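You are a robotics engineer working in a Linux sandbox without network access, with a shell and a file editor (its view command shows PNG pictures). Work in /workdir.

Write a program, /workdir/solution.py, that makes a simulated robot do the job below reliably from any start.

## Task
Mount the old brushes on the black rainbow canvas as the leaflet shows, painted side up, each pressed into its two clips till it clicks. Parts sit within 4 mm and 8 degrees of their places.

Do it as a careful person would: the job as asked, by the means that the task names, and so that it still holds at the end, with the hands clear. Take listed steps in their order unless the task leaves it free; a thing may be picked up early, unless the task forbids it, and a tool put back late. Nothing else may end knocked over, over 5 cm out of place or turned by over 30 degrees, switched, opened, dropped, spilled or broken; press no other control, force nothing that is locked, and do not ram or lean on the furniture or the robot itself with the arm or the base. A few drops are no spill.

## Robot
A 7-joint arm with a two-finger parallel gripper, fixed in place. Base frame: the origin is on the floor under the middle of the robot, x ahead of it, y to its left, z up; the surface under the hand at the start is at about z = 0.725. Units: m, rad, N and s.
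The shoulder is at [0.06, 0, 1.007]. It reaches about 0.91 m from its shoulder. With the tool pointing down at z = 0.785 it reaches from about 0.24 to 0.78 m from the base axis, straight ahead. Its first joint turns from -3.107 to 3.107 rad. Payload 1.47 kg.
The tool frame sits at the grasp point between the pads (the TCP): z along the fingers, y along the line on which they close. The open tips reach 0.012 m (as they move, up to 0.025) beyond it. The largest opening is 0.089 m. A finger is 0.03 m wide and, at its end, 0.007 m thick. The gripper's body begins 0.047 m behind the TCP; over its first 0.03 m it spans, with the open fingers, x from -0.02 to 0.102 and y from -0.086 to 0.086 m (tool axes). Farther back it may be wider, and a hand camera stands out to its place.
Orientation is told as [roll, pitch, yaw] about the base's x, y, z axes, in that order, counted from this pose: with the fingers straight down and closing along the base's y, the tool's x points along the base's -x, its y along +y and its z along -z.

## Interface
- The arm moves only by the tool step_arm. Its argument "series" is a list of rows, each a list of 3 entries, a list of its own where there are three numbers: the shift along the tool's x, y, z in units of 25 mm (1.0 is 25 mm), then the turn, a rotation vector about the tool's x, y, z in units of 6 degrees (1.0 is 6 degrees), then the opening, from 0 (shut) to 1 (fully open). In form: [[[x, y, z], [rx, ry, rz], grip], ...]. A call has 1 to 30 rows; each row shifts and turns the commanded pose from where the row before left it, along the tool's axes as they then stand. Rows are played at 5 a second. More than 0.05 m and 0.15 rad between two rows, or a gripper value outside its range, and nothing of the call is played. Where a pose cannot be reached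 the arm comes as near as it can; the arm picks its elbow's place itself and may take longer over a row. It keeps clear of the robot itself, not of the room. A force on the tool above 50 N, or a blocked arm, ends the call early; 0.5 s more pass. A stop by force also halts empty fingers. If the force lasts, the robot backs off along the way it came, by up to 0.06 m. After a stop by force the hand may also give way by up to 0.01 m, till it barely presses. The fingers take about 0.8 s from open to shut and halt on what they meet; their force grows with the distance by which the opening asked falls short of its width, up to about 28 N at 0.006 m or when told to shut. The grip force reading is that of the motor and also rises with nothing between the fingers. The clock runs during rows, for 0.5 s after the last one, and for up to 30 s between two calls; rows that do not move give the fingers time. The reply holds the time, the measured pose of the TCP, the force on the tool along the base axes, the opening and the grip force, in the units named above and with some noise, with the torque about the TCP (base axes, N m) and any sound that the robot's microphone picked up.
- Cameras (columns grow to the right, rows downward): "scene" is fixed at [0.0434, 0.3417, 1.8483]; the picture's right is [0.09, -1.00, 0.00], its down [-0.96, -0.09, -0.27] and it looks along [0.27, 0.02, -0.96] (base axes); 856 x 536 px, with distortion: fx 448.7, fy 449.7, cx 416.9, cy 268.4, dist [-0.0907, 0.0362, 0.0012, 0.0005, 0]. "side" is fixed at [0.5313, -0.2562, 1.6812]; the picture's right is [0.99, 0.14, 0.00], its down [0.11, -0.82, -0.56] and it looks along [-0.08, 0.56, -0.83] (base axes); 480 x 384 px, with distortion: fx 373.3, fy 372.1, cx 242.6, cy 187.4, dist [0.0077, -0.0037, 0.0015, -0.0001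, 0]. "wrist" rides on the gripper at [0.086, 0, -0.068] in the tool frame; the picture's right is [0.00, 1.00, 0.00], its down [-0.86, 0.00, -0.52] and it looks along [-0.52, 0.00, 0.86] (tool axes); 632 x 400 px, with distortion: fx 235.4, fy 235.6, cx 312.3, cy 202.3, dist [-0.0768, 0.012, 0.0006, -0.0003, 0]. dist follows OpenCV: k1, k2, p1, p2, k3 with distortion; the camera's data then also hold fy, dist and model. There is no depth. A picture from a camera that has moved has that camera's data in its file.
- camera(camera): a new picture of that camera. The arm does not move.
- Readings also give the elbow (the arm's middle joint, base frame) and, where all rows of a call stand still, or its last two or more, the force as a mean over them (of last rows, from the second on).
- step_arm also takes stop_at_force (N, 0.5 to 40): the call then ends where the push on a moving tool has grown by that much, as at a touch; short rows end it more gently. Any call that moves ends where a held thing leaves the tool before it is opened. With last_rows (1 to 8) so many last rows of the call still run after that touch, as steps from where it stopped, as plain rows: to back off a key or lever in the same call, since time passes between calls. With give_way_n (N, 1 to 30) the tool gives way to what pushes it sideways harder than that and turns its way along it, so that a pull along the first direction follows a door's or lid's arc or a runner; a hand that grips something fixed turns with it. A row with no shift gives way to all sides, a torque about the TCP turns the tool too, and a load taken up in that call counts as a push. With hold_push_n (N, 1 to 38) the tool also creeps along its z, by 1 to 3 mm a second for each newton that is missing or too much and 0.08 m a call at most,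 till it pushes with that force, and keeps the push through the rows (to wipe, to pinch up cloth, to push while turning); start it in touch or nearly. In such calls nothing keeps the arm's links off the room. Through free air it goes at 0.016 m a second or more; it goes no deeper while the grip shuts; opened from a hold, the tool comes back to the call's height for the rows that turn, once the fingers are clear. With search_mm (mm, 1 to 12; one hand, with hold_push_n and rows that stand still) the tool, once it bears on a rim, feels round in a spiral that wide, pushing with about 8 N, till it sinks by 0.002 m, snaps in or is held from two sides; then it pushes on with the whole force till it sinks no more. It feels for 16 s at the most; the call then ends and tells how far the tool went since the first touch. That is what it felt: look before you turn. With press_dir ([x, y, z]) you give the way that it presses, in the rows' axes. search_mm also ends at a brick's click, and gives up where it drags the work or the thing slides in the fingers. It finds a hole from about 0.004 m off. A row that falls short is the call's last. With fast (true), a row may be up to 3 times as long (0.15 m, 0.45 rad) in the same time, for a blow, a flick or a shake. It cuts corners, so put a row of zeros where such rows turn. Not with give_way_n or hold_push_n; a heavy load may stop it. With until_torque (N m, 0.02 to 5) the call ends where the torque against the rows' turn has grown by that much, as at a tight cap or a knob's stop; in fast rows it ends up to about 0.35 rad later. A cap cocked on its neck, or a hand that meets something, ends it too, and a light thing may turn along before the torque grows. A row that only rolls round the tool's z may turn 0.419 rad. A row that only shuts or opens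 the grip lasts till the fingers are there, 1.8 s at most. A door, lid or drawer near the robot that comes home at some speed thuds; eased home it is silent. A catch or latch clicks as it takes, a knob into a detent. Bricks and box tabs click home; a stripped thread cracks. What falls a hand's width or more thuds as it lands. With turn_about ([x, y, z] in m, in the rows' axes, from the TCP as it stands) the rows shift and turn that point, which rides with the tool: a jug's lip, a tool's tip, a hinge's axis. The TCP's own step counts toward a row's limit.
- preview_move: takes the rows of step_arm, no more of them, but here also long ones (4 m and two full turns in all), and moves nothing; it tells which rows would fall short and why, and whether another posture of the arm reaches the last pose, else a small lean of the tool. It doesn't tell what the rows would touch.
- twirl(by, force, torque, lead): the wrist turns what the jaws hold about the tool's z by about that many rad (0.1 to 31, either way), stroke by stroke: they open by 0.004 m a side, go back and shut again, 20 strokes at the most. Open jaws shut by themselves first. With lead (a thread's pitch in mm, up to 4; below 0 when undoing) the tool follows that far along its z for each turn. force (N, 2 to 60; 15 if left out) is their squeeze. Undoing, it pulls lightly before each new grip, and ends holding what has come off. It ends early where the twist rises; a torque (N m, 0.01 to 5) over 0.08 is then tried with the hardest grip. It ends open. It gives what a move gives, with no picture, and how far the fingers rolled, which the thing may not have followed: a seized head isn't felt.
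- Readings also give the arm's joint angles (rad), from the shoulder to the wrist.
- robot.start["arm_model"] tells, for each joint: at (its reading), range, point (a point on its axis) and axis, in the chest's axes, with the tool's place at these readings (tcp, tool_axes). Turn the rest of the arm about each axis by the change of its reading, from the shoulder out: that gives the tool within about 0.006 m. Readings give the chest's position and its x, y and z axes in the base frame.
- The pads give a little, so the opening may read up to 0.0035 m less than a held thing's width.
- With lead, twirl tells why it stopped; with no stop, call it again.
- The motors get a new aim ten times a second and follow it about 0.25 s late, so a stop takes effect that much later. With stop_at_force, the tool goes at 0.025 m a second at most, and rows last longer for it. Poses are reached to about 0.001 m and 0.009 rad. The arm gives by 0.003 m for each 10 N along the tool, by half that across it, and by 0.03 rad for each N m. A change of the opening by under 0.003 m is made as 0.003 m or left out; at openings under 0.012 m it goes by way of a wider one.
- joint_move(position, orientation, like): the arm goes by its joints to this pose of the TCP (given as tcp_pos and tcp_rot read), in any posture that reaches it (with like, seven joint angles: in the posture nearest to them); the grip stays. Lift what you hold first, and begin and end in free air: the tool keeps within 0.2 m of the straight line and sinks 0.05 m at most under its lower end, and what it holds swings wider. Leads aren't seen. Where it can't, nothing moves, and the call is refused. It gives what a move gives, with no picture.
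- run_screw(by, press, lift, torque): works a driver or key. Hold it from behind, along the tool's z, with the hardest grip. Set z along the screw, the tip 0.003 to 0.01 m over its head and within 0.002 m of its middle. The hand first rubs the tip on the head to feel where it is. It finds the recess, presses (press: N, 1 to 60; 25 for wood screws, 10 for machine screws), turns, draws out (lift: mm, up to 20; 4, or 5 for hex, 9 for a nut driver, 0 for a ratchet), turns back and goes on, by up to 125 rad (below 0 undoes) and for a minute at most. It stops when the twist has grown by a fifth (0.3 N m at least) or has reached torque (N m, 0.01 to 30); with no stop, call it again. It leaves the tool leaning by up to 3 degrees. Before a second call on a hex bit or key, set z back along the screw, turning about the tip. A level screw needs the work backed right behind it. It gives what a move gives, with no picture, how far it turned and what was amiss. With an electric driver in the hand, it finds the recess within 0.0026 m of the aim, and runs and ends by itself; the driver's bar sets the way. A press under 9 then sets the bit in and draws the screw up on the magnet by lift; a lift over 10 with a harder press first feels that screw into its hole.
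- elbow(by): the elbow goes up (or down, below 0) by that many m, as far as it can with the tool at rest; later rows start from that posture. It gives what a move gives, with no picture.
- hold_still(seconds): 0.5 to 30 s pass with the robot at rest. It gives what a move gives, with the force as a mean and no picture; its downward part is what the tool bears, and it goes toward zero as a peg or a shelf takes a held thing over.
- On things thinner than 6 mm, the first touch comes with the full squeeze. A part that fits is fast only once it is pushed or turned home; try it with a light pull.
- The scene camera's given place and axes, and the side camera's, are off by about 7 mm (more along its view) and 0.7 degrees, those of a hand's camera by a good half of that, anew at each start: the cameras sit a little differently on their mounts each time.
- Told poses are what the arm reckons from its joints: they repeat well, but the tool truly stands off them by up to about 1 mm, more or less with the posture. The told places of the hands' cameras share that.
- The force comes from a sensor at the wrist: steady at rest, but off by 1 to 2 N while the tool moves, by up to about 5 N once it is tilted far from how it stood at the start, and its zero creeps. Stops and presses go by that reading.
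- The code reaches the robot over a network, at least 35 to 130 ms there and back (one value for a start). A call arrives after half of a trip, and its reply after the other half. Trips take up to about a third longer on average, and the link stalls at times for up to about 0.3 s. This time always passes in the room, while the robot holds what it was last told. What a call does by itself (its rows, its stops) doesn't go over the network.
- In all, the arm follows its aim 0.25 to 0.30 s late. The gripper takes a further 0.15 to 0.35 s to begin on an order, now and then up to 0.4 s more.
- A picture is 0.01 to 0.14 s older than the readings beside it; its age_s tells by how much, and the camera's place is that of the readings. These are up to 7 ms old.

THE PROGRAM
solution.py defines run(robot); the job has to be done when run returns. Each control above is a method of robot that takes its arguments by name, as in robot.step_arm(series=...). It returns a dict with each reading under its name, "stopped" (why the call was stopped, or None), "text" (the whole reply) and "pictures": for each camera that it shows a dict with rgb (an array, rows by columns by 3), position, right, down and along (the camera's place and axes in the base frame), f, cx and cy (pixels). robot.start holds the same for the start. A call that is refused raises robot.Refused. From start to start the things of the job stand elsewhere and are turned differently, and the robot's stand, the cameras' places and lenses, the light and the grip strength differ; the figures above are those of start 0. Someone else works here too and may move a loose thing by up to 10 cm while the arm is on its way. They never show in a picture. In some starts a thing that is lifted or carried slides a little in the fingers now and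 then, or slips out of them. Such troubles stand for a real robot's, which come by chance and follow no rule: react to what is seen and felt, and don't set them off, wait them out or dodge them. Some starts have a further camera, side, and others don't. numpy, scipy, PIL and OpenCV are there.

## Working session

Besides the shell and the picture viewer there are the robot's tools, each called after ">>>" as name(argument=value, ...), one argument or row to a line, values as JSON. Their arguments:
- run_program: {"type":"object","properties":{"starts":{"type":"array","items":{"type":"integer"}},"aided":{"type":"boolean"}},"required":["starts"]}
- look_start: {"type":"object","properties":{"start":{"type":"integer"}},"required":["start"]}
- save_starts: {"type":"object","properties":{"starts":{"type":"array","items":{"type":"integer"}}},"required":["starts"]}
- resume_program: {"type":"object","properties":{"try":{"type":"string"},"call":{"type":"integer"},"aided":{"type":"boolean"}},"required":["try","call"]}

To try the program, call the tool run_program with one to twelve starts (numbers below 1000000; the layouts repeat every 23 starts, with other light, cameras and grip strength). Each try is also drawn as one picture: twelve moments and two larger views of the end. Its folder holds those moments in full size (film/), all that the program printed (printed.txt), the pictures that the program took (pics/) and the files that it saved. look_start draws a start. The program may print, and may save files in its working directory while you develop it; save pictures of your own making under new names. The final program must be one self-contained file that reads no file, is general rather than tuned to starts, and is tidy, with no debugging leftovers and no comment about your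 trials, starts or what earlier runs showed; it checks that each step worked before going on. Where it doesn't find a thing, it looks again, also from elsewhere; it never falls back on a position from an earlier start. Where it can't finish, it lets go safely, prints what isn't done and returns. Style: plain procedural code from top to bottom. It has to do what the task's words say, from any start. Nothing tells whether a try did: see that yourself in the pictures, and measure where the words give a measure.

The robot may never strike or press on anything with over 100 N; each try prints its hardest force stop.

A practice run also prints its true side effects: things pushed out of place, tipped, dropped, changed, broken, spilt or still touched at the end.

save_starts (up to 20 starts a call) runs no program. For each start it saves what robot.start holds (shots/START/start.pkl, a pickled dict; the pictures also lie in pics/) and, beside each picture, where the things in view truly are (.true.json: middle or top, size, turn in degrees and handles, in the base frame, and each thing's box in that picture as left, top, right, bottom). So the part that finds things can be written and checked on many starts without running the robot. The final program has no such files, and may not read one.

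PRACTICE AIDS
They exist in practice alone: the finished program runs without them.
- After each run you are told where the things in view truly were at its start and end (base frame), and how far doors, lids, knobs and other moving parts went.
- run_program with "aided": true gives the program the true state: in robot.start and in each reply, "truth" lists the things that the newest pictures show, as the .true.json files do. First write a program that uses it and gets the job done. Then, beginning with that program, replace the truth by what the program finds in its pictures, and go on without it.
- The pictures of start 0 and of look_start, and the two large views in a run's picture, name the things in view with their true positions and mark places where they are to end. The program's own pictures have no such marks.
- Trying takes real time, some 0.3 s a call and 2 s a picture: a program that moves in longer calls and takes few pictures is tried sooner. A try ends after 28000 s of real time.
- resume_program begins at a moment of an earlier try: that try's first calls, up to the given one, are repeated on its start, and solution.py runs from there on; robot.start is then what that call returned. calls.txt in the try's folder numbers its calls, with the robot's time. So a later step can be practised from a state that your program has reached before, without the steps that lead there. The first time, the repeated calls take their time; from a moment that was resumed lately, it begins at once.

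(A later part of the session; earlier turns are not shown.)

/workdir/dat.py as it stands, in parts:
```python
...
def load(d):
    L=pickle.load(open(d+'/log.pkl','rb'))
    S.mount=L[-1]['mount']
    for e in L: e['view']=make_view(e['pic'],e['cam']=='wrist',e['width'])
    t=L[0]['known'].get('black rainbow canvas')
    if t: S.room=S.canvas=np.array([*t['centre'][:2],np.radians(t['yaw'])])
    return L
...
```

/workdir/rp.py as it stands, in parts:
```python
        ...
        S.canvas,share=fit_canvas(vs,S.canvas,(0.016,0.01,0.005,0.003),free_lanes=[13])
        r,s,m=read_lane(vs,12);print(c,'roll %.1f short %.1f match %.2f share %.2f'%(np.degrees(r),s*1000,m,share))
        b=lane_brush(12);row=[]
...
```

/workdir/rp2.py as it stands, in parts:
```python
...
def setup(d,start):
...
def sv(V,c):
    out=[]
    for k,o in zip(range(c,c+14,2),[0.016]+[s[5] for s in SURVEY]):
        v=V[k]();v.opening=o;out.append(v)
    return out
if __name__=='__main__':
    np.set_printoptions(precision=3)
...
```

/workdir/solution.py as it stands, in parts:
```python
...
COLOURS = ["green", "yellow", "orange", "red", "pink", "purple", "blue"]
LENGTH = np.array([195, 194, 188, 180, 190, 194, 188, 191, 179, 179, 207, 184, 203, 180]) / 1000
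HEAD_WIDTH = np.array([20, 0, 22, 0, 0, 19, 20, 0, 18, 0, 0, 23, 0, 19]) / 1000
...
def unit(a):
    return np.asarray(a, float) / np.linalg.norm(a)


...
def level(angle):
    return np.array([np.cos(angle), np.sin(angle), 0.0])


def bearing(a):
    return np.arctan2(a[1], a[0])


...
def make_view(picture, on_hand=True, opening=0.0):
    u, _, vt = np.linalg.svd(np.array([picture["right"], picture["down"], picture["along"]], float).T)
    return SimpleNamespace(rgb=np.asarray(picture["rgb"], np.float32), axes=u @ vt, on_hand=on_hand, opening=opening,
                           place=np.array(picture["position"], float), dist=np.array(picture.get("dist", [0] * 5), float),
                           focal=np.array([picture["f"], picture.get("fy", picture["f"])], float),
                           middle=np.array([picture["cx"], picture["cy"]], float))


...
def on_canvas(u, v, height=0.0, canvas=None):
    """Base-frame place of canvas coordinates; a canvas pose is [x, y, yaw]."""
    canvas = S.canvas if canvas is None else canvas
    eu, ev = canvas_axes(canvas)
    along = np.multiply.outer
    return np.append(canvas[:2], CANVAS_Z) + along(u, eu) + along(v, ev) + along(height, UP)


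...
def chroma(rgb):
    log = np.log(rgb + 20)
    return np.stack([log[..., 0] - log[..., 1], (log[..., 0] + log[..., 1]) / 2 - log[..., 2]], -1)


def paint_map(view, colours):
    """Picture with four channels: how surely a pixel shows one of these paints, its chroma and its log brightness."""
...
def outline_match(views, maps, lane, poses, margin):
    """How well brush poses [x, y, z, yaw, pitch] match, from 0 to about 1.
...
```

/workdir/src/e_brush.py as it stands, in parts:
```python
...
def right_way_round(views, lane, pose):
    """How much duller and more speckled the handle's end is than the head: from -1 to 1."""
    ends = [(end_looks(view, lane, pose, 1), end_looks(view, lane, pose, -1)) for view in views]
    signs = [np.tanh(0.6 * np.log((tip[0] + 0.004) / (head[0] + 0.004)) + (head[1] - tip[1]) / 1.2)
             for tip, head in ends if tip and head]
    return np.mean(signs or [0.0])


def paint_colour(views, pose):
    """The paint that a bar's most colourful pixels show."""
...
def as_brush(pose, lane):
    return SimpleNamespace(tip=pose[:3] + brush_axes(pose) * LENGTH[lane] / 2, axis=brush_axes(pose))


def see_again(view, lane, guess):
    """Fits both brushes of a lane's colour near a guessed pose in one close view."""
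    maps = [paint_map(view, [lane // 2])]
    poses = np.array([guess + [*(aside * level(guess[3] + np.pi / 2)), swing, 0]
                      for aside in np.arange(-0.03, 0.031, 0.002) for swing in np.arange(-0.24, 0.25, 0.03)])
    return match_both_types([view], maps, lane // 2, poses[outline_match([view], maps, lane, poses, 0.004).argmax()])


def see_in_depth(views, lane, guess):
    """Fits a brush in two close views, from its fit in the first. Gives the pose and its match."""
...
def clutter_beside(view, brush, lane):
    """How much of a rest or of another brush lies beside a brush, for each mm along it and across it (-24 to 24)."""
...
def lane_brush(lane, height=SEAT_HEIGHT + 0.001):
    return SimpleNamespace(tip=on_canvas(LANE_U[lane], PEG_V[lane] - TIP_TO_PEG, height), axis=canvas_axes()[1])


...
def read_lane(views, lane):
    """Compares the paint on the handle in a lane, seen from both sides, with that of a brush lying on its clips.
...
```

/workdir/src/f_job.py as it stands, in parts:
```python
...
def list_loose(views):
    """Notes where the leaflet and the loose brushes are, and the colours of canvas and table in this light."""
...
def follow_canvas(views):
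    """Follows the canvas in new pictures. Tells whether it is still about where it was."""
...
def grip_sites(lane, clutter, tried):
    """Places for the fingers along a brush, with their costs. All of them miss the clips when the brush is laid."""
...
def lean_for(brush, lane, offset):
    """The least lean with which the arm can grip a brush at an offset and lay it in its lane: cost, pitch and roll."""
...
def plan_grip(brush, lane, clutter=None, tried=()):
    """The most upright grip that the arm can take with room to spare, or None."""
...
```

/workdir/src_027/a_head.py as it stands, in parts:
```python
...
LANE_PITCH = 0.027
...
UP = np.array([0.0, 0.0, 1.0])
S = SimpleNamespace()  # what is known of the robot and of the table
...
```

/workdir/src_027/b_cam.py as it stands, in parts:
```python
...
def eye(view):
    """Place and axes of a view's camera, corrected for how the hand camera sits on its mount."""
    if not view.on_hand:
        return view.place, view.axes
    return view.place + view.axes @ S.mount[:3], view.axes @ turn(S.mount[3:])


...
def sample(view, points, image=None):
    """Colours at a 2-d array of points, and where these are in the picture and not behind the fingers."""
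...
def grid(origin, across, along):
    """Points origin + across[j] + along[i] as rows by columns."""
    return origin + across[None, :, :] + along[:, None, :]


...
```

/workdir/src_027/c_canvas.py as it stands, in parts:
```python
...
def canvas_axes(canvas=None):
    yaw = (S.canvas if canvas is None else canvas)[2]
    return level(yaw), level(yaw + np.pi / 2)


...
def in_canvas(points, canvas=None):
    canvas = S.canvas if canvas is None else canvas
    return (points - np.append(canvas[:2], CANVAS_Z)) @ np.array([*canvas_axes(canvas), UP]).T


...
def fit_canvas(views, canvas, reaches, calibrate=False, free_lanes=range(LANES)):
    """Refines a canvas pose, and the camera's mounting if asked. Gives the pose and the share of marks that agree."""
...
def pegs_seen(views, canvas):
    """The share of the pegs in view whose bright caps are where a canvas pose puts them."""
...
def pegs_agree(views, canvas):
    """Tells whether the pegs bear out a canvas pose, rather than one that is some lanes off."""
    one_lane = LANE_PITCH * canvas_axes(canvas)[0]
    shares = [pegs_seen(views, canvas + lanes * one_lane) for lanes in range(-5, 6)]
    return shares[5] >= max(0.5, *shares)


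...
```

View /tmp/m1.png

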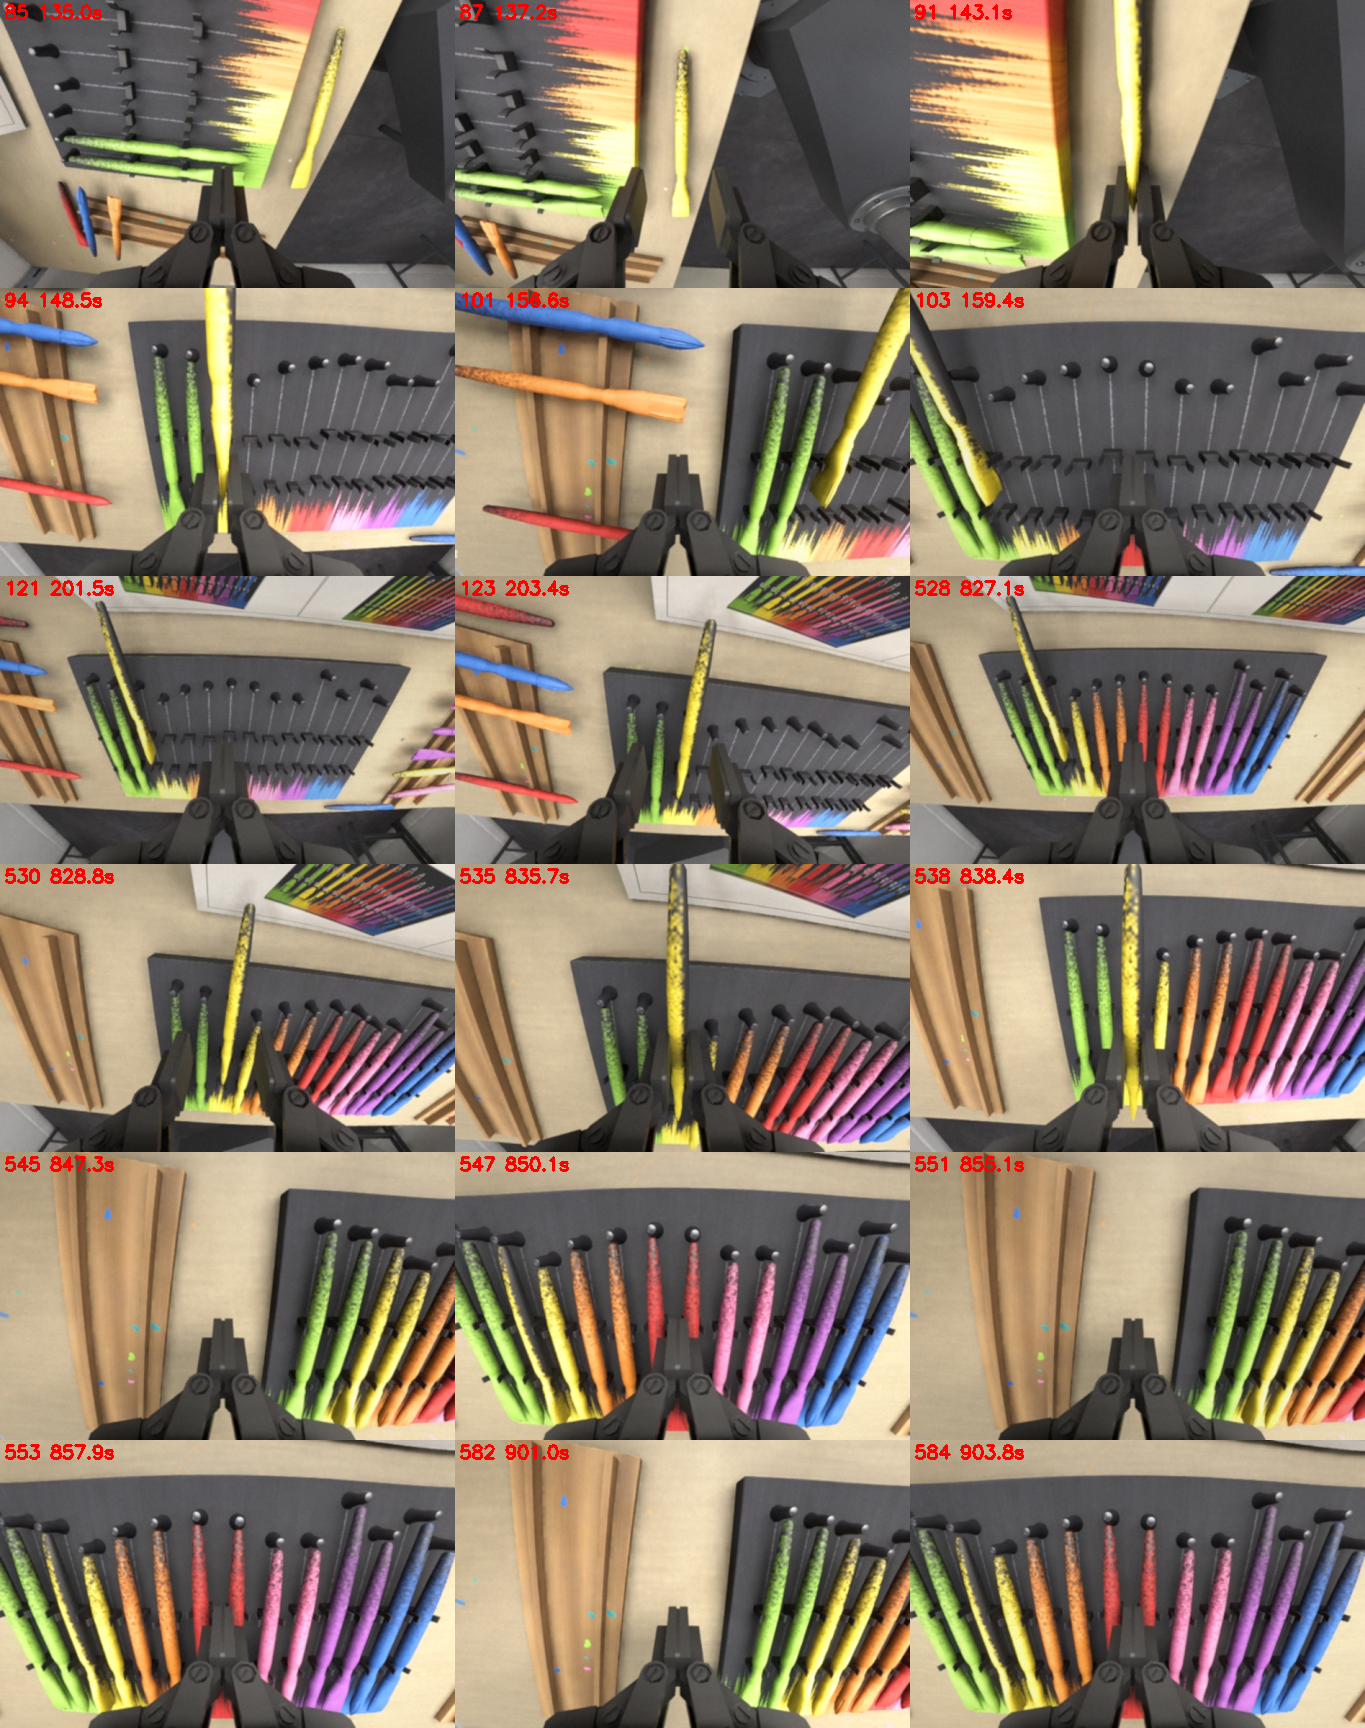

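```bash
cd /workdir && cat > rp3.py <<'E'
from rp2 import *
np.set_printoptions(precision=3)
V=setup('runs/027_start141',141)
list_loose(sv(V,sorted(V)[1]))
S.mounted=[0,1]+list(range(3,14));S.lane=2
T=[]
for c in (545,551,582,588,619,625,647,653,684,690,738,744,775,797,803):
    vs=[V[c](),V[c+2]()]
    S.canvas,share=fit_canvas(vs,S.canvas,(0.016,0.01,0.005,0.003),free_lanes=[])
    r,s,m=read_lane(vs,2);print(c,'roll %.1f short %.1f match %.2f share %.2f'%(np.degrees(r),s*1000,m,share),pegs_agree(vs,S.canvas),[pegs_seen(vs,S.canvas+k*LANE_PITCH*canvas_axes()[0]) for k in (-1,0,1)],S.canvas)
    b=lane_brush(2);row=[]
    for v in vs:
        sight=in_canvas(eye(v)[0])-in_canvas(b.tip);sl=np.arctan2(sight[0],sight[2]);side=np.cos(sl)*canvas_axes()[0]-np.sin(sl)*UP
        row.append(sample(v,grid(b.tip,np.outer(np.arange(-40,41)*0.0004,side),-np.outer(np.arange(-0.016,0.2,0.0004),b.axis)))[0])
    im=np.clip(np.hstack(row),0,255).astype(np.uint8)[...,::-1].copy();cv2.putText(im,str(c),(2,15),0,0.5,(0,255,255));T.append(im)
T.append(0*T[0])
cv2.imwrite('/tmp/m1.png',np.vstack([np.hstack(T[:8]),np.hstack(T[8:])]))
E
python rp3.py; sed -n 536,625p runs/027_start141/calls.txt | awk '{printf "%s@%s%s ", $1,$2,substr($4,1,1)}'
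```

```text
545 roll -145.0 short 7.5 match 0.70 share 0.86 False [np.float64(0.125), np.float64(0.0), np.float64(0.0)] [ 0.33   0.372 -0.78 ]
551 roll -135.0 short 0.5 match 0.74 share 0.84 False [np.float64(0.0625), np.float64(0.0), np.float64(0.0)] [ 0.329  0.373 -0.78 ]
582 roll -140.0 short 2.0 match 0.72 share 0.84 False [np.float64(0.125), np.float64(0.0), np.float64(0.0)] [ 0.33   0.372 -0.777]
588 roll -130.0 short 1.5 match 0.77 share 0.86 False [np.float64(0.125), np.float64(0.0), np.float64(0.0)] [ 0.329  0.372 -0.777]
619 roll -127.5 short 1.0 match 0.74 share 0.84 False [np.float64(0.0625), np.float64(0.0), np.float64(0.0)] [ 0.329  0.371 -0.775]
625 roll -120.0 short 1.0 match 0.76 share 0.86 False [np.float64(0.0625), np.float64(0.0), np.float64(0.0)] [ 0.329  0.372 -0.775]
647 roll -145.0 short 9.5 match 0.69 share 0.87 False [np.float64(0.0625), np.float64(0.0), np.float64(0.0)] [ 0.33   0.371 -0.775]
653 roll -147.5 short 9.5 match 0.69 share 0.84 False [np.float64(0.125), np.float64(0.0), np.float64(0.0)] [ 0.33   0.371 -0.776]
684 roll -130.0 short 2.0 match 0.74 share 0.84 False [np.float64(0.125), np.float64(0.0), np.float64(0.0)] [ 0.329  0.373 -0.773]
690 roll -135.0 short 2.0 match 0.72 share 0.87 False [np.float64(0.125), np.float64(0.0), np.float64(0.0)] [ 0.329  0.372 -0.773]
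738 roll -135.0 short 0.0 match 0.74 share 0.84 False [np.float64(0.125), np.float64(0.0), np.float64(0.0)] [ 0.33   0.371 -0.773]
744 roll -132.5 short 6.0 match 0.76 share 0.83 False [np.float64(0.0625), np.float64(0.0), np.float64(0.07692307692307693)] [ 0.33   0.371 -0.773]
775 roll -77.5 short 7.5 match 0.68 share 0.84 False [np.float64(0.125), np.float64(0.0), np.float64(0.0)] [ 0.33   0.37  -0.772]
797 roll -60.0 short -0.5 match 0.72 share 0.87 False [np.float64(0.11764705882352941), np.float64(0.0), np.float64(0.0)] [ 0.331  0.369 -0.771]
803 roll -60.0 short -1.0 match 0.73 share 0.86 False [np.float64(0.125), np.float64(0.0), np.float64(0.0)] [ 0.331  0.369 -0.77 ]
536@836.9s 537@838.3s 538@838.4c 539@839.4s 540@841.2s 541@842.1s 542@844.3s 543@845.3s 544@847.3s 545@847.3c 546@850.1s 547@850.1c 548@852.2s 549@852.2c 550@855.0s 551@855.1c 552@857.9s 553@857.9c 554@859.4s 555@862.4s 556@863.6s 557@864.9s 558@866.9s 559@868.0s 560@869.1s 561@870.3s 562@871.3s 563@873.1s 564@875.6s 565@876.8s 566@878.2s 567@880.2s 568@881.2s 569@882.4s 570@883.5s 571@884.5s 572@886.3s 573@889.1s 574@890.5s 575@891.8s 576@893.8s 577@895.3s 578@896.6s 579@897.8s 580@898.9s 581@900.9s 582@901.0c 583@903.8s 584@903.8c 585@905.9s 586@905.9c 587@908.5s 588@908.6c 589@911.4s 590@911.4c 591@912.8s 592@915.6s 593@916.8s 594@918.2s 595@920.2s 596@921.5s 597@922.6s 598@924.1s 599@925.1s 600@926.9s 601@929.9s 602@931.1s 603@932.5s 604@934.4s 605@935.5s 606@936.6s 607@937.8s 608@938.8s 609@940.6s 610@943.7s 611@945.1s 612@946.5s 613@948.5s 614@949.8s 615@950.9s 616@952.1s 617@953.0s 618@955.2s 619@955.3c 620@958.1s 621@958.1c 622@960.1s 623@960.2c 624@963.2s 625@963.4c 
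```

View /tmp/m1.png

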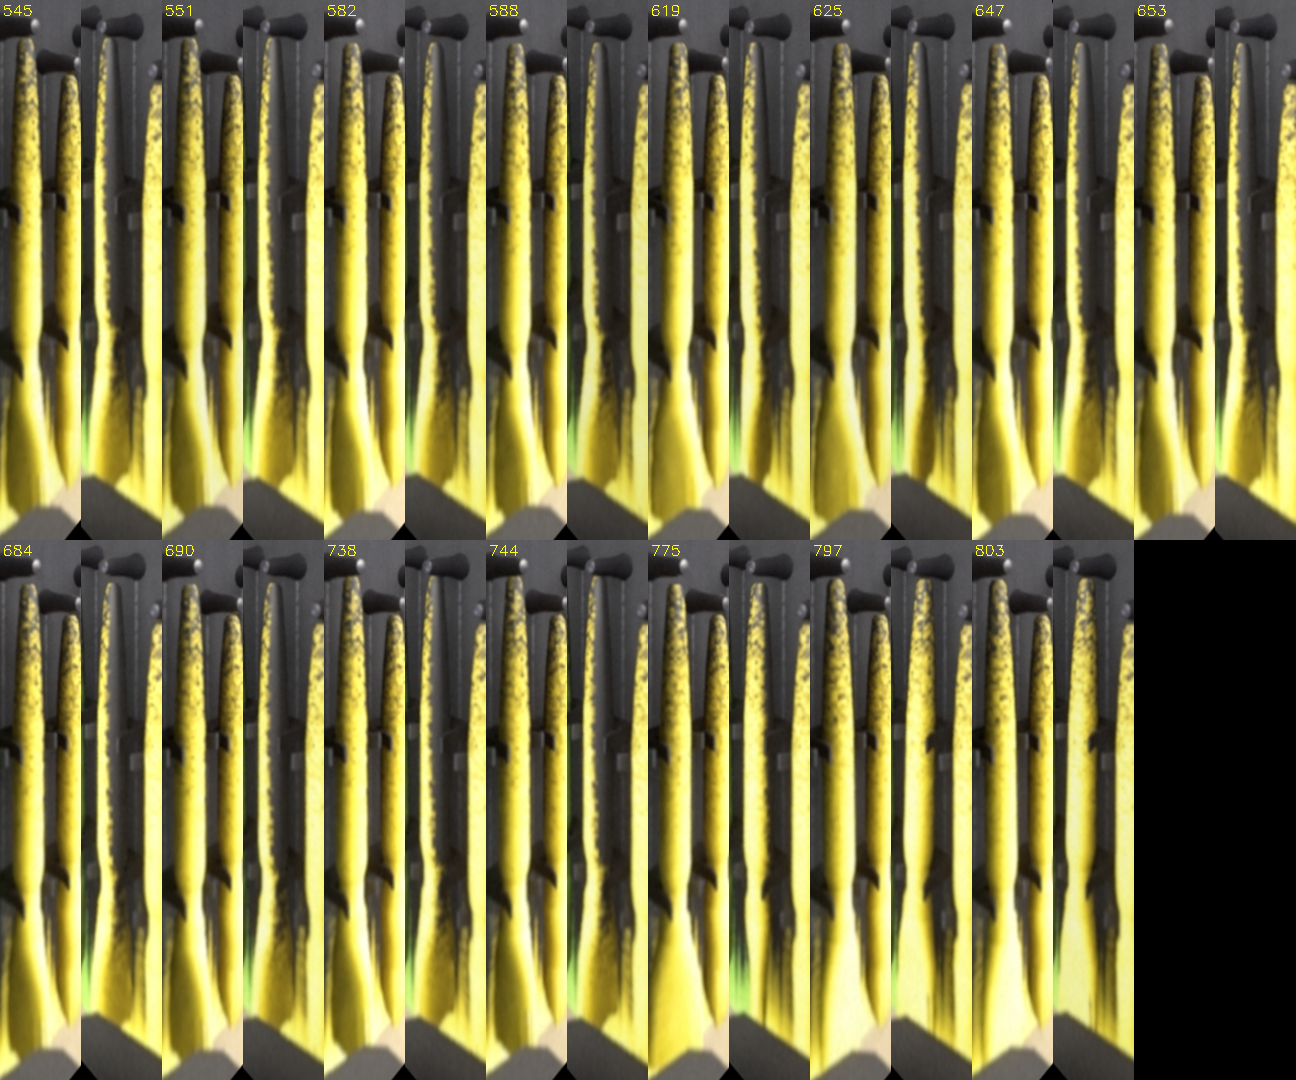

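```bash
cd /workdir && cat src/dev.py; cat mk.sh; cat short.sh lane.sh; ls
```

```text
# ---- development only
import pickle, time, traceback
np.set_printoptions(precision=3, suppress=True, linewidth=220)
NAMES = [('flat ' if HEAD_WIDTH[i] else 'pointed ') + COLOURS[i // 2] + ' brush' for i in range(14)]
D = SimpleNamespace(log=[], tag=('survey', -1), truth={}, last=None, calls=0)
OUT = []
def DBG(*a): OUT.append(' '.join(map(str, ('[%d %.0f]' % (D.calls, D.last['t'] if D.last else 0), *[round(float(x), 4) if isinstance(x, (float, np.floating)) else x for x in a]))).replace('\n', ' ').replace('np.float64', '').replace('namespace', ''))
def TAG(*a): D.tag = a
def TRUE_CANVAS():
    t = D.truth['black rainbow canvas']; return np.array([*t['centre'][:2], np.radians(t['yaw'])])
def PERR(pose, lane):
    t = D.truth.get(NAMES[lane])
    if not t: return ''
    d = pose[:3] - t['centre']; h = level(pose[3])
    return 'err %s z%.4f p%.1f t%d' % ((np.array([d @ h, d @ np.cross(UP, h), d[2]]) * 1000).round(1), pose[2], np.degrees(pose[4]), t['tilt'])
class Rec:
    def __init__(s, robot): s.r = robot; s.start = robot.start; s.Refused = robot.Refused; s.upd(robot.start, 'start')
    def upd(s, r, what):
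        for t in r.get('truth') or []:
            old = D.truth.get(t['name']); D.truth[t['name']] = t
            if old and 'rest' not in t['name'] and t['name'] != (NAMES[D.tag[1]] if D.tag[0] in ('shut', 'carry', 'lane') else '') and np.linalg.norm(np.array(old['centre']) - t['centre']) > 0.0045:
                DBG('MOVED', t['name'], old['centre'], t['centre'], old['yaw'], t['yaw'], D.tag)
    def __getattr__(s, name):
        def f(**kw):
            r = getattr(s.r, name)(**kw); D.calls += 1
            if name == 'camera':
                s.upd(r, name)
                D.log.append(dict(tag=D.tag, cam=kw['camera'], pic=r['pictures'][kw['camera']], truth=r.get('truth'), known=dict(D.truth), width=S.width, place=S.place, axes=S.axes, held=S.held, canvas=getattr(S, 'canvas', None), mount=S.mount, call=D.calls))
                if D.tag[0] in ('carry', 'lane', 'shut') and r.get('truth'):
                    t = D.truth[NAMES[D.tag[1]]]
                    if S.held is not None: DBG('  truth in hand', D.tag[0], ((np.array(t['centre']) - S.place) @ S.axes - S.held.mean(0)) * 1000, t['tilt'])
                    else: DBG('  truth in lane', (in_canvas(np.array(t['centre']), TRUE_CANVAS()) - [LANE_U[D.tag[1]], PEG_V[D.tag[1]] - 0.0053 - LENGTH[D.tag[1]] / 2, SEAT_HEIGHT]) * 1000, t['yaw'] - D.truth['black rainbow canvas']['yaw'], t['tilt'])
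            else:
                if 't' in r: D.last = r
                extra = [l for l in r['text'].splitlines() if not l.startswith(('chest', 'elbow:', 'joint a', 't:', 'tcp', 'ft_', 'moment', 'grip', 'stops so', 'joints allow', 'mean force'))]
                if name != 'step_arm' or extra or r['stopped']: DBG('  >', name, str(r['stopped'])[:70], extra, r.get('joint angles'))
                elif not kw.get('stop_at_force') and len(kw['series']) > 1 and np.linalg.norm(np.array(r['tcp_pos']) - S.aim[0]) > 0.003: DBG('  > OFF', (np.array(r['tcp_pos']) - S.aim[0]) * 1000, r['joint angles'], r['ft_force'])
            return r
        return f
_run = run
def run(robot):
    t0 = time.process_time()
    try: _run(Rec(robot))
    except Exception: print(traceback.format_exc())
    pickle.dump(D.log, open('log.pkl', 'wb'))
    DBG('cpu', time.process_time() - t0, 'pictures', len(D.log))
    open('dbg.txt', 'w').write('\n'.join(OUT) + '\n')
#!/bin/bash
cd /workdir/src
cat a_head.py b_cam.py c_canvas.py d_arm.py ${1:-e_brush.py} f_job.py dev.py > ../solution.py
python -m py_compile ../solution.py
#!/bin/bash
grep -v "  press\|likeness\|heard: snap" $1/dbg.txt | sed -e 's/: the force on the tool changed.*\] \[/ [/' -e 's/\(\.[0-9]\{3\}\)[0-9]*/\1/g' | grep -v "> step_arm stopped in row [0-9]* \[" | uniq -f2 | cut -c1-${2:-170}
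#!/bin/bash
# lane.sh dir lane
if [ $2 = 0 ]; then awk '/canvas/{f=1} f{print} /LANE 0/{exit}' $1/dbg.txt; else awk "/LANE $(($2-1)) /{f=1;next} f{print} /LANE $2 /{exit}" $1/dbg.txt; fi | grep -v "  press" | grep -v "\['heard: snap'\]" | sed -e 's/: the force on the tool changed.*\] \[/ [/' -e 's/\(\.[0-9]\{3\}\)[0-9]*/\1/g' | cut -c1-190
__pycache__
ba0.py
cal009.pkl
clean.py
close.pkl
d22.npy
dat.py
ends.py
ex1.py
ex2.py
ex3.py
ex4.py
ex5.py
ex6.py
fin.py
geo.py
kin.py
lane.sh
lanes.pkl
lanes2.pkl
lib0.py
mk.sh
mont.py
o1.py
o2.py
ortho0.py
par.sh
picl.py
pics
pl.sh
plotlay.py
r2.py
reach.py
rp.py
rp2.py
rp3.py
runs
short.sh
shots
solution.py
solution_021.py
solution_027.py
src
src_017
src_020
src_021
src_027
start0
sub.py
t1.py
truth.py
v1.py
v10.py
v11.py
v12.py
v13.py
v14.py
v15.py
v16.py
v17.py
v18.py
v19.py
v2.py
v20.py
v21.py
v22.py
v23.py
v24.py
v25.py
v26.py
v27.py
v28.py
v29.py
v3.py
v30.py
v31.py
v32.py
v33.py
v34.py
v35.py
v36.py
v37.py
v38.py
v39.py
v4.py
v40.py
v41.py
v42.py
v43.py
v44.py
v45.py
v46.py
v5.py
v6.py
v7.py
v8.py
v9.py
```

```bash
cd /workdir && cat > rp4.py <<'E'
from rp2 import *
np.set_printoptions(precision=3)
V=setup('runs/027_start141',141)
list_loose(sv(V,sorted(V)[1]))
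print(S.canvas,S.mount)
S.mounted=[0,1];S.lane=2
def ex(c,lane,found):
    side=V[c]();top=V[c+2]();top.opening=0.045
    fits=see_again(side,lane,found.fits[lane][0]);print('side',[(k,p,round(m,2)) for k,(p,m) in fits.items()],paint_colour([side],fits[lane][0]))
    views=[side,top]
    fits={k:see_in_depth(views,k,f[0]) for k,f in fits.items()};print('depth',[(k,p,round(m,2)) for k,(p,m) in fits.items()],right_way_round(views,lane,fits[lane][0]))
    return views,fits[lane][0]
found=min((b for b in S.loose if b.colour==1),key=lambda b:np.linalg.norm(b.pose[:2]-[0.118,0.336]))
views,pose=ex(85,2,found)
b=as_brush(pose,2);cl=clutter_beside(views[1],b,2)
cv2.imwrite('/tmp/m1.png',cv2.resize((cl*255).astype(np.uint8),None,fx=4,fy=3))
for s in grip_sites(2,cl,[])[:14]: print(s,lean_for(b,2,s.offset))
print(plan_grip(b,2,cl))
ks=sorted(V)
for c in (121,143,165,189):
    vs=sv(V,c-14);follow_canvas(vs[:1]);list_loose(vs)
    ys=[b for b in S.loose if b.colour==1];print(c,[(b.pose,round(b.match,2)) for b in ys])
    found=min(ys,key=lambda b:np.linalg.norm(b.pose[:2]-[0.28,0.5]))
    ex(c,2,found)
E
python rp4.py; sed -n 104,124p runs/027_start141/calls.txt | awk '{printf "%s@%s%s ", $1,$2,substr($4,1,1)}'
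```

```text
[ 0.318  0.376 -0.791] [ 0.002  0.001  0.005 -0.004  0.002 -0.006]
side [(2, array([ 0.12 ,  0.337,  0.734, -0.652, -0.002]), np.float64(0.76)), (3, array([ 0.125,  0.339,  0.742, -0.647, -0.   ]), np.float64(0.69))] 1
depth [(2, array([ 0.118,  0.336,  0.731, -0.645,  0.   ]), np.float64(0.65)), (3, array([ 0.121,  0.333,  0.731, -0.639,  0.   ]), np.float64(0.55))] 0.9504175
namespace(offset=np.float64(0.0921), aside=0, opening=0.021, blocked=np.float64(0.0), cost=0) (np.float64(0.0), np.float64(0.0), np.float64(0.0))
namespace(offset=np.float64(0.08410000000000001), aside=0, opening=0.021, blocked=np.float64(0.0), cost=2) (np.float64(0.0), np.float64(0.0), np.float64(0.0))
namespace(offset=np.float64(0.1001), aside=0, opening=0.021, blocked=np.float64(0.0), cost=2) (np.float64(0.0), np.float64(0.0), np.float64(0.0))
namespace(offset=np.float64(0.0921), aside=0, opening=0.017, blocked=np.float64(0.0), cost=3) (np.float64(0.0), np.float64(0.0), np.float64(0.0))
namespace(offset=np.float64(0.08410000000000001), aside=0, opening=0.017, blocked=np.float64(0.0), cost=5) (np.float64(0.0), np.float64(0.0), np.float64(0.0))
namespace(offset=np.float64(0.1001), aside=0, opening=0.017, blocked=np.float64(0.0), cost=5) (np.float64(0.0), np.float64(0.0), np.float64(0.0))
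namespace(offset=np.float64(0.0921), aside=-0.0025, opening=0.017, blocked=np.float64(0.0), cost=9) (np.float64(0.0), np.float64(0.0), np.float64(0.0))
namespace(offset=np.float64(0.0921), aside=0.0025, opening=0.017, blocked=np.float64(0.0), cost=9) (np.float64(0.0), np.float64(0.0), np.float64(0.0))
namespace(offset=np.float64(0.08410000000000001), aside=-0.0025, opening=0.017, blocked=np.float64(0.0), cost=11) (np.float64(0.0), np.float64(0.0), np.float64(0.0))
namespace(offset=np.float64(0.08410000000000001), aside=0.0025, opening=0.017, blocked=np.float64(0.0), cost=11) (np.float64(0.0), np.float64(0.0), np.float64(0.0))
namespace(offset=np.float64(0.1001), aside=-0.0025, opening=0.017, blocked=np.float64(0.0), cost=11) (np.float64(0.0), np.float64(0.0), np.float64(0.0))
namespace(offset=np.float64(0.1001), aside=0.0025, opening=0.017, blocked=np.float64(0.0), cost=11) (np.float64(0.0), np.float64(0.0), np.float64(0.0))
namespace(offset=np.float64(0.041100000000000005), aside=0, opening=0.021, blocked=np.float64(0.0), cost=np.float64(12.0)) (np.float64(0.0), np.float64(0.0), np.float64(0.0))
namespace(offset=np.float64(0.029100000000000004), aside=0, opening=0.021, blocked=np.float64(0.0), cost=np.float64(14.4)) (np.float64(0.0), np.float64(0.0), np.float64(0.0))
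namespace(offset=np.float64(0.0921), aside=0, opening=0.021, blocked=np.float64(0.0), cost=np.float64(0.0), pitch=np.float64(0.0), roll=np.float64(0.0))
104@161.4s 105@161.5c 106@164.5s 107@164.6c 108@167.6s 109@167.6c 110@169.6s 111@169.6c 112@173.9s 113@174.0c 114@175.9s 115@176.0c 116@179.1s 117@179.2c 118@197.7s 119@199.4j 120@201.4s 121@201.5c 122@203.3s 123@203.4c 124@207.5s Traceback (most recent call last):
  File "/workdir/rp4.py", line 21, in <module>
    vs=sv(V,c-14);follow_canvas(vs[:1]);list_loose(vs)
  File "/workdir/rp2.py", line 16, in sv
    v=V[k]();v.opening=o;out.append(v)
      ~^^^
KeyError: 119
```

```bash
cd /workdir; cat v46.py | head -40; grep -n "TAG(" src/*.py; ls runs/*/log.pkl | wc -l; nproc; sed -n '/^def close_on/,/^def still_held/p' src/f_job.py
```

```text
import glob,pickle,numpy as np
from solution import *
np.set_printoptions(precision=1,suppress=True,linewidth=200)
R=sum((pickle.load(open(f,'rb')) for f in glob.glob('/tmp/tips_*')),[])
along,across=np.arange(-0.008,0.05,0.0005),np.arange(-44,45)*0.00025
def new(r,floor=0.1,half=0.003,frac=0.55,skip=7,k0=4):
    tip=0
    for rgb in r['s']:
        ground=np.median(rgb[:24].reshape(-1,3),0)
        core=rgb[:,np.abs(across)<half]
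        shade=np.minimum(core@ground/(ground@ground),1)
        tip=tip+np.linalg.norm(core-shade[...,None]*ground,axis=-1).mean(1)/np.linalg.norm(ground)
    rise=np.convolve(np.log(tip+floor),[1,1,1,1,0,-1,-1,-1,-1],'valid')[skip:64]
    first=np.argmax(rise>frac*rise.max())
    return along[4+skip+first+rise[first:first+7].argmax()]*1000
def rep(name,est):
    e=np.array(est)-[r['true'] for r in R];bad=[(R[i]['d'][5:],R[i]['call'],R[i]['lane'],round(R[i]['true'],1),round(est[i],1)) for i in np.where(abs(e-np.median(e))>1.7)[0]]
    print(name,'med %.2f mad %.2f'%(np.median(e),np.median(abs(e-np.median(e)))),'bad',len(bad),str(bad[:5]).replace('np.float64',''))
rep('old',[r['old'] for r in R])
def var(r,mode,floor=0.15,frac=0.6,skip=7):
    tip=0;tint=unit(PAINT_RGB[r['lane']//2]-PAINT_RGB[r['lane']//2].mean())
    for rgb in r['s']:
        ground=np.percentile(rgb[:22].reshape(-1,3),70 if mode!='A' else 50,axis=0)
        core=rgb[:,np.abs(across)<0.003];shade=core@ground/(ground@ground)
        if mode=='A': tip=tip+np.maximum(((core-shade[...,None]*ground)@tint).mean(1),0)/np.linalg.norm(ground)
        if mode=='B': tip=tip+np.linalg.norm(core-np.minimum(shade,1)[...,None]*ground,axis=-1).mean(1)/np.linalg.norm(ground)
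        if mode=='C': tip=tip+np.linalg.norm(core-shade[...,None]*ground,axis=-1).mean(1)/np.linalg.norm(ground)
        if mode=='D': tip=tip+np.linalg.norm(core-np.minimum(shade,1.15)[...,None]*ground,axis=-1).mean(1)/np.linalg.norm(ground)
    rise=np.convolve(np.log(tip+floor),[1,1,1,1,0,-1,-1,-1,-1],'valid')[skip:64]
    first=np.argmax(rise>frac*rise.max())
    return along[4+skip+first+rise[first:first+7].argmax()]*1000
ref=np.array([r['true'] if r['d'].endswith('135') else r['old'] for r in R])
est=np.array([find_tip(r['s'],along)*1000 for r in R]);e=est-ref;print('find_tip mean %.2f sd %.2f'%(e.mean(),e.std()),[(R[i]['d'][5:],float(ref[i]),float(est[i].round(1))) for i in np.where(abs(e)>1.6)[0]])
src/dev.py:10:def TAG(*a): D.tag = a
src/f_job.py:244:    TAG('side', lane)
src/f_job.py:255:    TAG('hover', lane)
src/f_job.py:310:            TAG('shut', lane)
src/f_job.py:376:        TAG('carry', lane)
src/f_job.py:404:            TAG('lane', lane)
src/f_job.py:530:        TAG('survey', lane)
src/f_job.py:559:        TAG('end', -1)
80
2
def close_on(brush, grip):
    """Feels its way down round a brush and shuts the fingers. Tells whether they hold something of its size."""
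    place, axes = grip_pose(brush, grip.offset, grip.pitch, grip.roll)
    place = place + grip.aside * level(bearing(brush.axis) - np.pi / 2)
    S.opening = grip.opening
    if not travel(place - 0.03 * axes[:, 2], axes):
        return False
    free_force = S.force
    feel_down(place, axes)
    short = (place - S.place) @ axes[:, 2]
    DBG('down', 'short', short * 1000, 'low', (lowest_finger(S.place, S.axes, S.opening) - TABLE_Z) * 1000, 'err', (S.place - place) @ axes * 1000, S.force, S.joints)
    if short > 0.003:
        return False
    if lowest_finger(place, axes, grip.opening) < TABLE_Z + 0.0005:
        play([(place + 0.0025 * axes[:, 2], axes)], in_touch=True)
    set_opening(0.0)
    DBG('shut', S.width, S.force, (S.place - place) @ axes * 1000)
    u, v, height = in_canvas(place)
    over_canvas = abs(u) < HALF_U + 0.02 and abs(v) < HALF_V + 0.02 and height > FINGER_END - 0.003
    return 0.006 < S.width < 0.024 and not (over_canvas and held_fast(free_force))


def take(brush, clutter, lane, tried):
    """Grips a brush where the fingers have room, and lifts it. Gives the grip, or None."""
    for _ in range(4):
        grip = plan_grip(brush, lane, clutter, tried)
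        DBG('grip', grip)
        if grip is None:
            return None
        tried.append(grip)
        if close_on(brush, grip):
            S.held = (np.array([brush.tip, brush.tip - brush.axis * LENGTH[lane]]) - S.place) @ S.axes * [1, 0, 1]
            TAG('shut', lane)
            grip.view = look()
            if abs(S.width - 2 * RADIUS) < 0.0006:
                S.widths.append(S.width)
            rise(max(CARRY_Z - brush.tip[2] + brush.axis[2] * grip.offset, 0.04))
            return grip if still_held() else None
        shut = S.opening == 0
        set_opening(grip.opening)
        rise(0.04)
        if shut:
            return None
    return None


def still_held():
```

```bash
cd /workdir && cat > v47.py <<'E'
import glob,pickle,sys,numpy as np
from solution import *
out=[]
for f in sorted(glob.glob('runs/0*/log.pkl')):
    if int(f[5:8])<15: continue
    L=pickle.load(open(f,'rb'))
    if len(L)<10: continue
    mk=lambda e:make_view(e['pic'],True,e['width'])
    cast=None
    for i,e in enumerate(L):
        if e['tag'][0]=='side' and cast is None:
            S.mount,S.canvas=e['mount'],e['canvas']
            u, v = np.meshgrid(np.linspace(-0.2, 0.2, 41), np.linspace(0, 0.006, 4))
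            cast = np.median(chroma(sample(mk(L[i-7]), on_canvas(u * 0.95, v + 0.116))[0]), (0, 1)) - np.float32([0, -0.035])
        if e['tag'][0]=='shut' and e['held'] is not None and L[i-1]['tag'][0]=='hover':
            lane=e['tag'][1];name=('flat ' if HEAD_WIDTH[lane] else 'pointed ')+COLOURS[lane//2]+' brush'
            t=e['known'].get(name)
            out.append(dict(d=f[5:-8],lane=lane,shut=e['pic'],hover=L[i-1]['pic'],width=e['width'],place=e['place'],axes=e['axes'],held=e['held'],mount=e['mount'],cast=cast,canvas=e['canvas'],true=None if not t else np.array(t['centre']),call=e['call']))
print(len(out));pickle.dump(out,open('/tmp/shuts.pkl','wb'))
E
python v47.py; cat > v48.py <<'E'
import pickle,numpy as np
from solution import *
np.set_printoptions(precision=2,suppress=True,linewidth=220)
R=pickle.load(open('/tmp/shuts.pkl','rb'))
slides=np.arange(-0.11,0.111,0.002);C=[];E=[]
for r in R:
    S.mount,S.cast,S.canvas=r['mount'],r['cast'],r['canvas'];lane=r['lane']
    v=make_view(r['shut'],True,r['width']);tip,head=r['place']+r['held']@r['axes'].T;a=unit(tip-head)
    poses=np.array([[*((tip+head)/2+s*a+w*r['axes'][:,1]),bearing(a)+y,np.arcsin(a[2])] for s in slides for w in (-0.001,0,0.001) for y in (-0.02,0,0.02)])
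    m=outline_match([v],[paint_map(v,[lane//2])],lane,poses,0.002).reshape(len(slides),-1).max(1)
    C.append(m);E.append(np.nan if r['true'] is None else (r['true']-(tip+head)/2)@a)
C=np.array(C);E=np.array(E)*1000;pickle.dump((C,E),open('/tmp/curves.pkl','wb'))
best=slides[C.argmax(1)]*1000
print(np.percentile(E,[0,1,50,99,100]),np.percentile(best-E,[0,1,5,25,50,75,95,99,100]))
near=C[:,np.abs(slides)<0.0045].max(1)
print('near',np.percentile(near,[0,1,5,50]),'lack',np.percentile(C.max(1)-near,[50,90,95,99,100]))
for d in (-100,-60,-40,-30,-20,-10,10,20,30,40,60,100):
    n=C[:,np.abs(slides-d/1000)<0.0045].max(1);print(d,'lack',np.percentile(C.max(1)-n,[0,1,5,25,50]))
E
time python v48.py
```

```text
Traceback (most recent call last):
  File "/workdir/v47.py", line 6, in <module>
    L=pickle.load(open(f,'rb'))
EOFError: Ran out of input
Traceback (most recent call last):
  File "/workdir/v48.py", line 4, in <module>
    R=pickle.load(open('/tmp/shuts.pkl','rb'))
                  ~~~~^^^^^^^^^^^^^^^^^^^^^^^
FileNotFoundError: [Errno 2] No such file or directory: '/tmp/shuts.pkl'

real	0m0.560s
user	0m0.643s
sys	0m0.071s
```

```bash
cd /workdir && sed -i "s/    L=pickle.load(open(f,'rb'))/    try: L=pickle.load(open(f,'rb'))\n    except Exception: continue/" v47.py && python v47.py && time python v48.py
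```

```text
446
[-381.39  -11.49    0.31    2.06  747.13] [-747.13   -9.54   -2.11   -0.6     0.21    1.45   11.79   61.93  381.39]
near [-0.07  0.12  0.39  0.68] lack [0.   0.   0.01 0.07 0.31]
-100 lack [0.12 0.18 0.38 0.63 0.68]
-60 lack [0.07 0.12 0.31 0.76 0.86]
-40 lack [0.   0.01 0.06 0.58 0.71]
-30 lack [0.   0.01 0.02 0.45 0.57]
-20 lack [0.   0.   0.01 0.27 0.35]
-10 lack [0.   0.   0.   0.14 0.22]
10 lack [0.   0.   0.   0.04 0.11]
20 lack [0.   0.   0.   0.06 0.11]
30 lack [0.   0.   0.01 0.11 0.16]
40 lack [0.   0.   0.01 0.14 0.19]
60 lack [0.   0.   0.01 0.15 0.2 ]
100 lack [0.03 0.06 0.1  0.18 0.24]
real	0m49.542s
user	0m45.379s
sys	0m4.242s
```

```bash
cd /workdir && cat > v49.py <<'E'
import pickle,numpy as np
from solution import *
np.set_printoptions(precision=2,suppress=True,linewidth=220)
R=pickle.load(open('/tmp/shuts.pkl','rb'));C0,E=pickle.load(open('/tmp/curves.pkl','rb'))
def strips(r):
    S.mount,S.cast,S.canvas=r['mount'],r['cast'],r['canvas'];lane=r['lane']
    tip,head=r['place']+r['held']@r['axes'].T;a=unit(tip-head);side=level(bearing(a)+np.pi/2)
    along=np.arange(-0.03,LENGTH[lane]+0.03,0.0005)
    return [sample(v,grid(tip+0.004*UP,np.outer(np.arange(-20,21)*0.0005,side),-np.outer(along,a))) for v in (make_view(r['hover'],True,0.045),make_view(r['shut'],True,r['width']))]
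if __name__=='__main__':
    T=[]
    idx=list(np.where(np.abs(E)>5)[0])+list(np.argsort(-(C0.max(1)-C0[:,53:58].max(1)))[:8])+list(range(0,446,50))
    for i in idx[:24]:
        (a,sa),(b,sb)=strips(R[i]);im=np.hstack([a*(0.4+0.6*sa[...,None]),b*(0.4+0.6*sb[...,None])])[:470].astype(np.uint8)[...,::-1].copy()
        im=cv2.copyMakeBorder(im,0,470-len(im),0,6,0);cv2.putText(im,'%d %.0f'%(i,E[i]),(0,12),0,0.4,(0,0,255));T.append(im);print(i,R[i]['d'],R[i]['call'],R[i]['lane'],E[i])
    while len(T)<24:T.append(0*T[0])
    cv2.imwrite('/tmp/m1.png',np.vstack([np.hstack(T[:12]),np.hstack(T[12:])]))
E
python v49.py
```

```text
23 016_start32 299 3 -18.34481750851498
246 017_start33 84 2 747.1276197185473
247 017_start33 186 2 -172.14297561876126
248 017_start33 254 2 -194.6937047752074
258 017_start41 386 8 -381.39100948680243
369 020_start44 276 9 -29.223728310916645
369 020_start44 276 9 -29.223728310916645
23 016_start32 299 3 -18.34481750851498
213 017_start30 298 4 -0.4079260089443829
69 016_start39 133 3 -0.8831815694643712
308 020_start30 268 4 -0.12235729856586004
256 017_start41 240 7 -1.3957462133026313
253 017_start41 160 4 -0.0882217164718838
247 017_start33 186 2 -172.14297561876126
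0 016_start25 26 0 0.3486463660645419
50 016_start35 383 12 0.50090077964807
100 016_start42 205 5 1.0015501899131773
150 017_start24 373 13 -0.29232597970741014
200 017_start29 184 6 -0.05500722042330916
250 017_start41 53 1 -0.39121395267834097
300 020_start24 394 12 -0.45420454521846304
350 020_start38 140 4 0.8733944958062102
400 020_start47 347 11 1.8323524577187758
```

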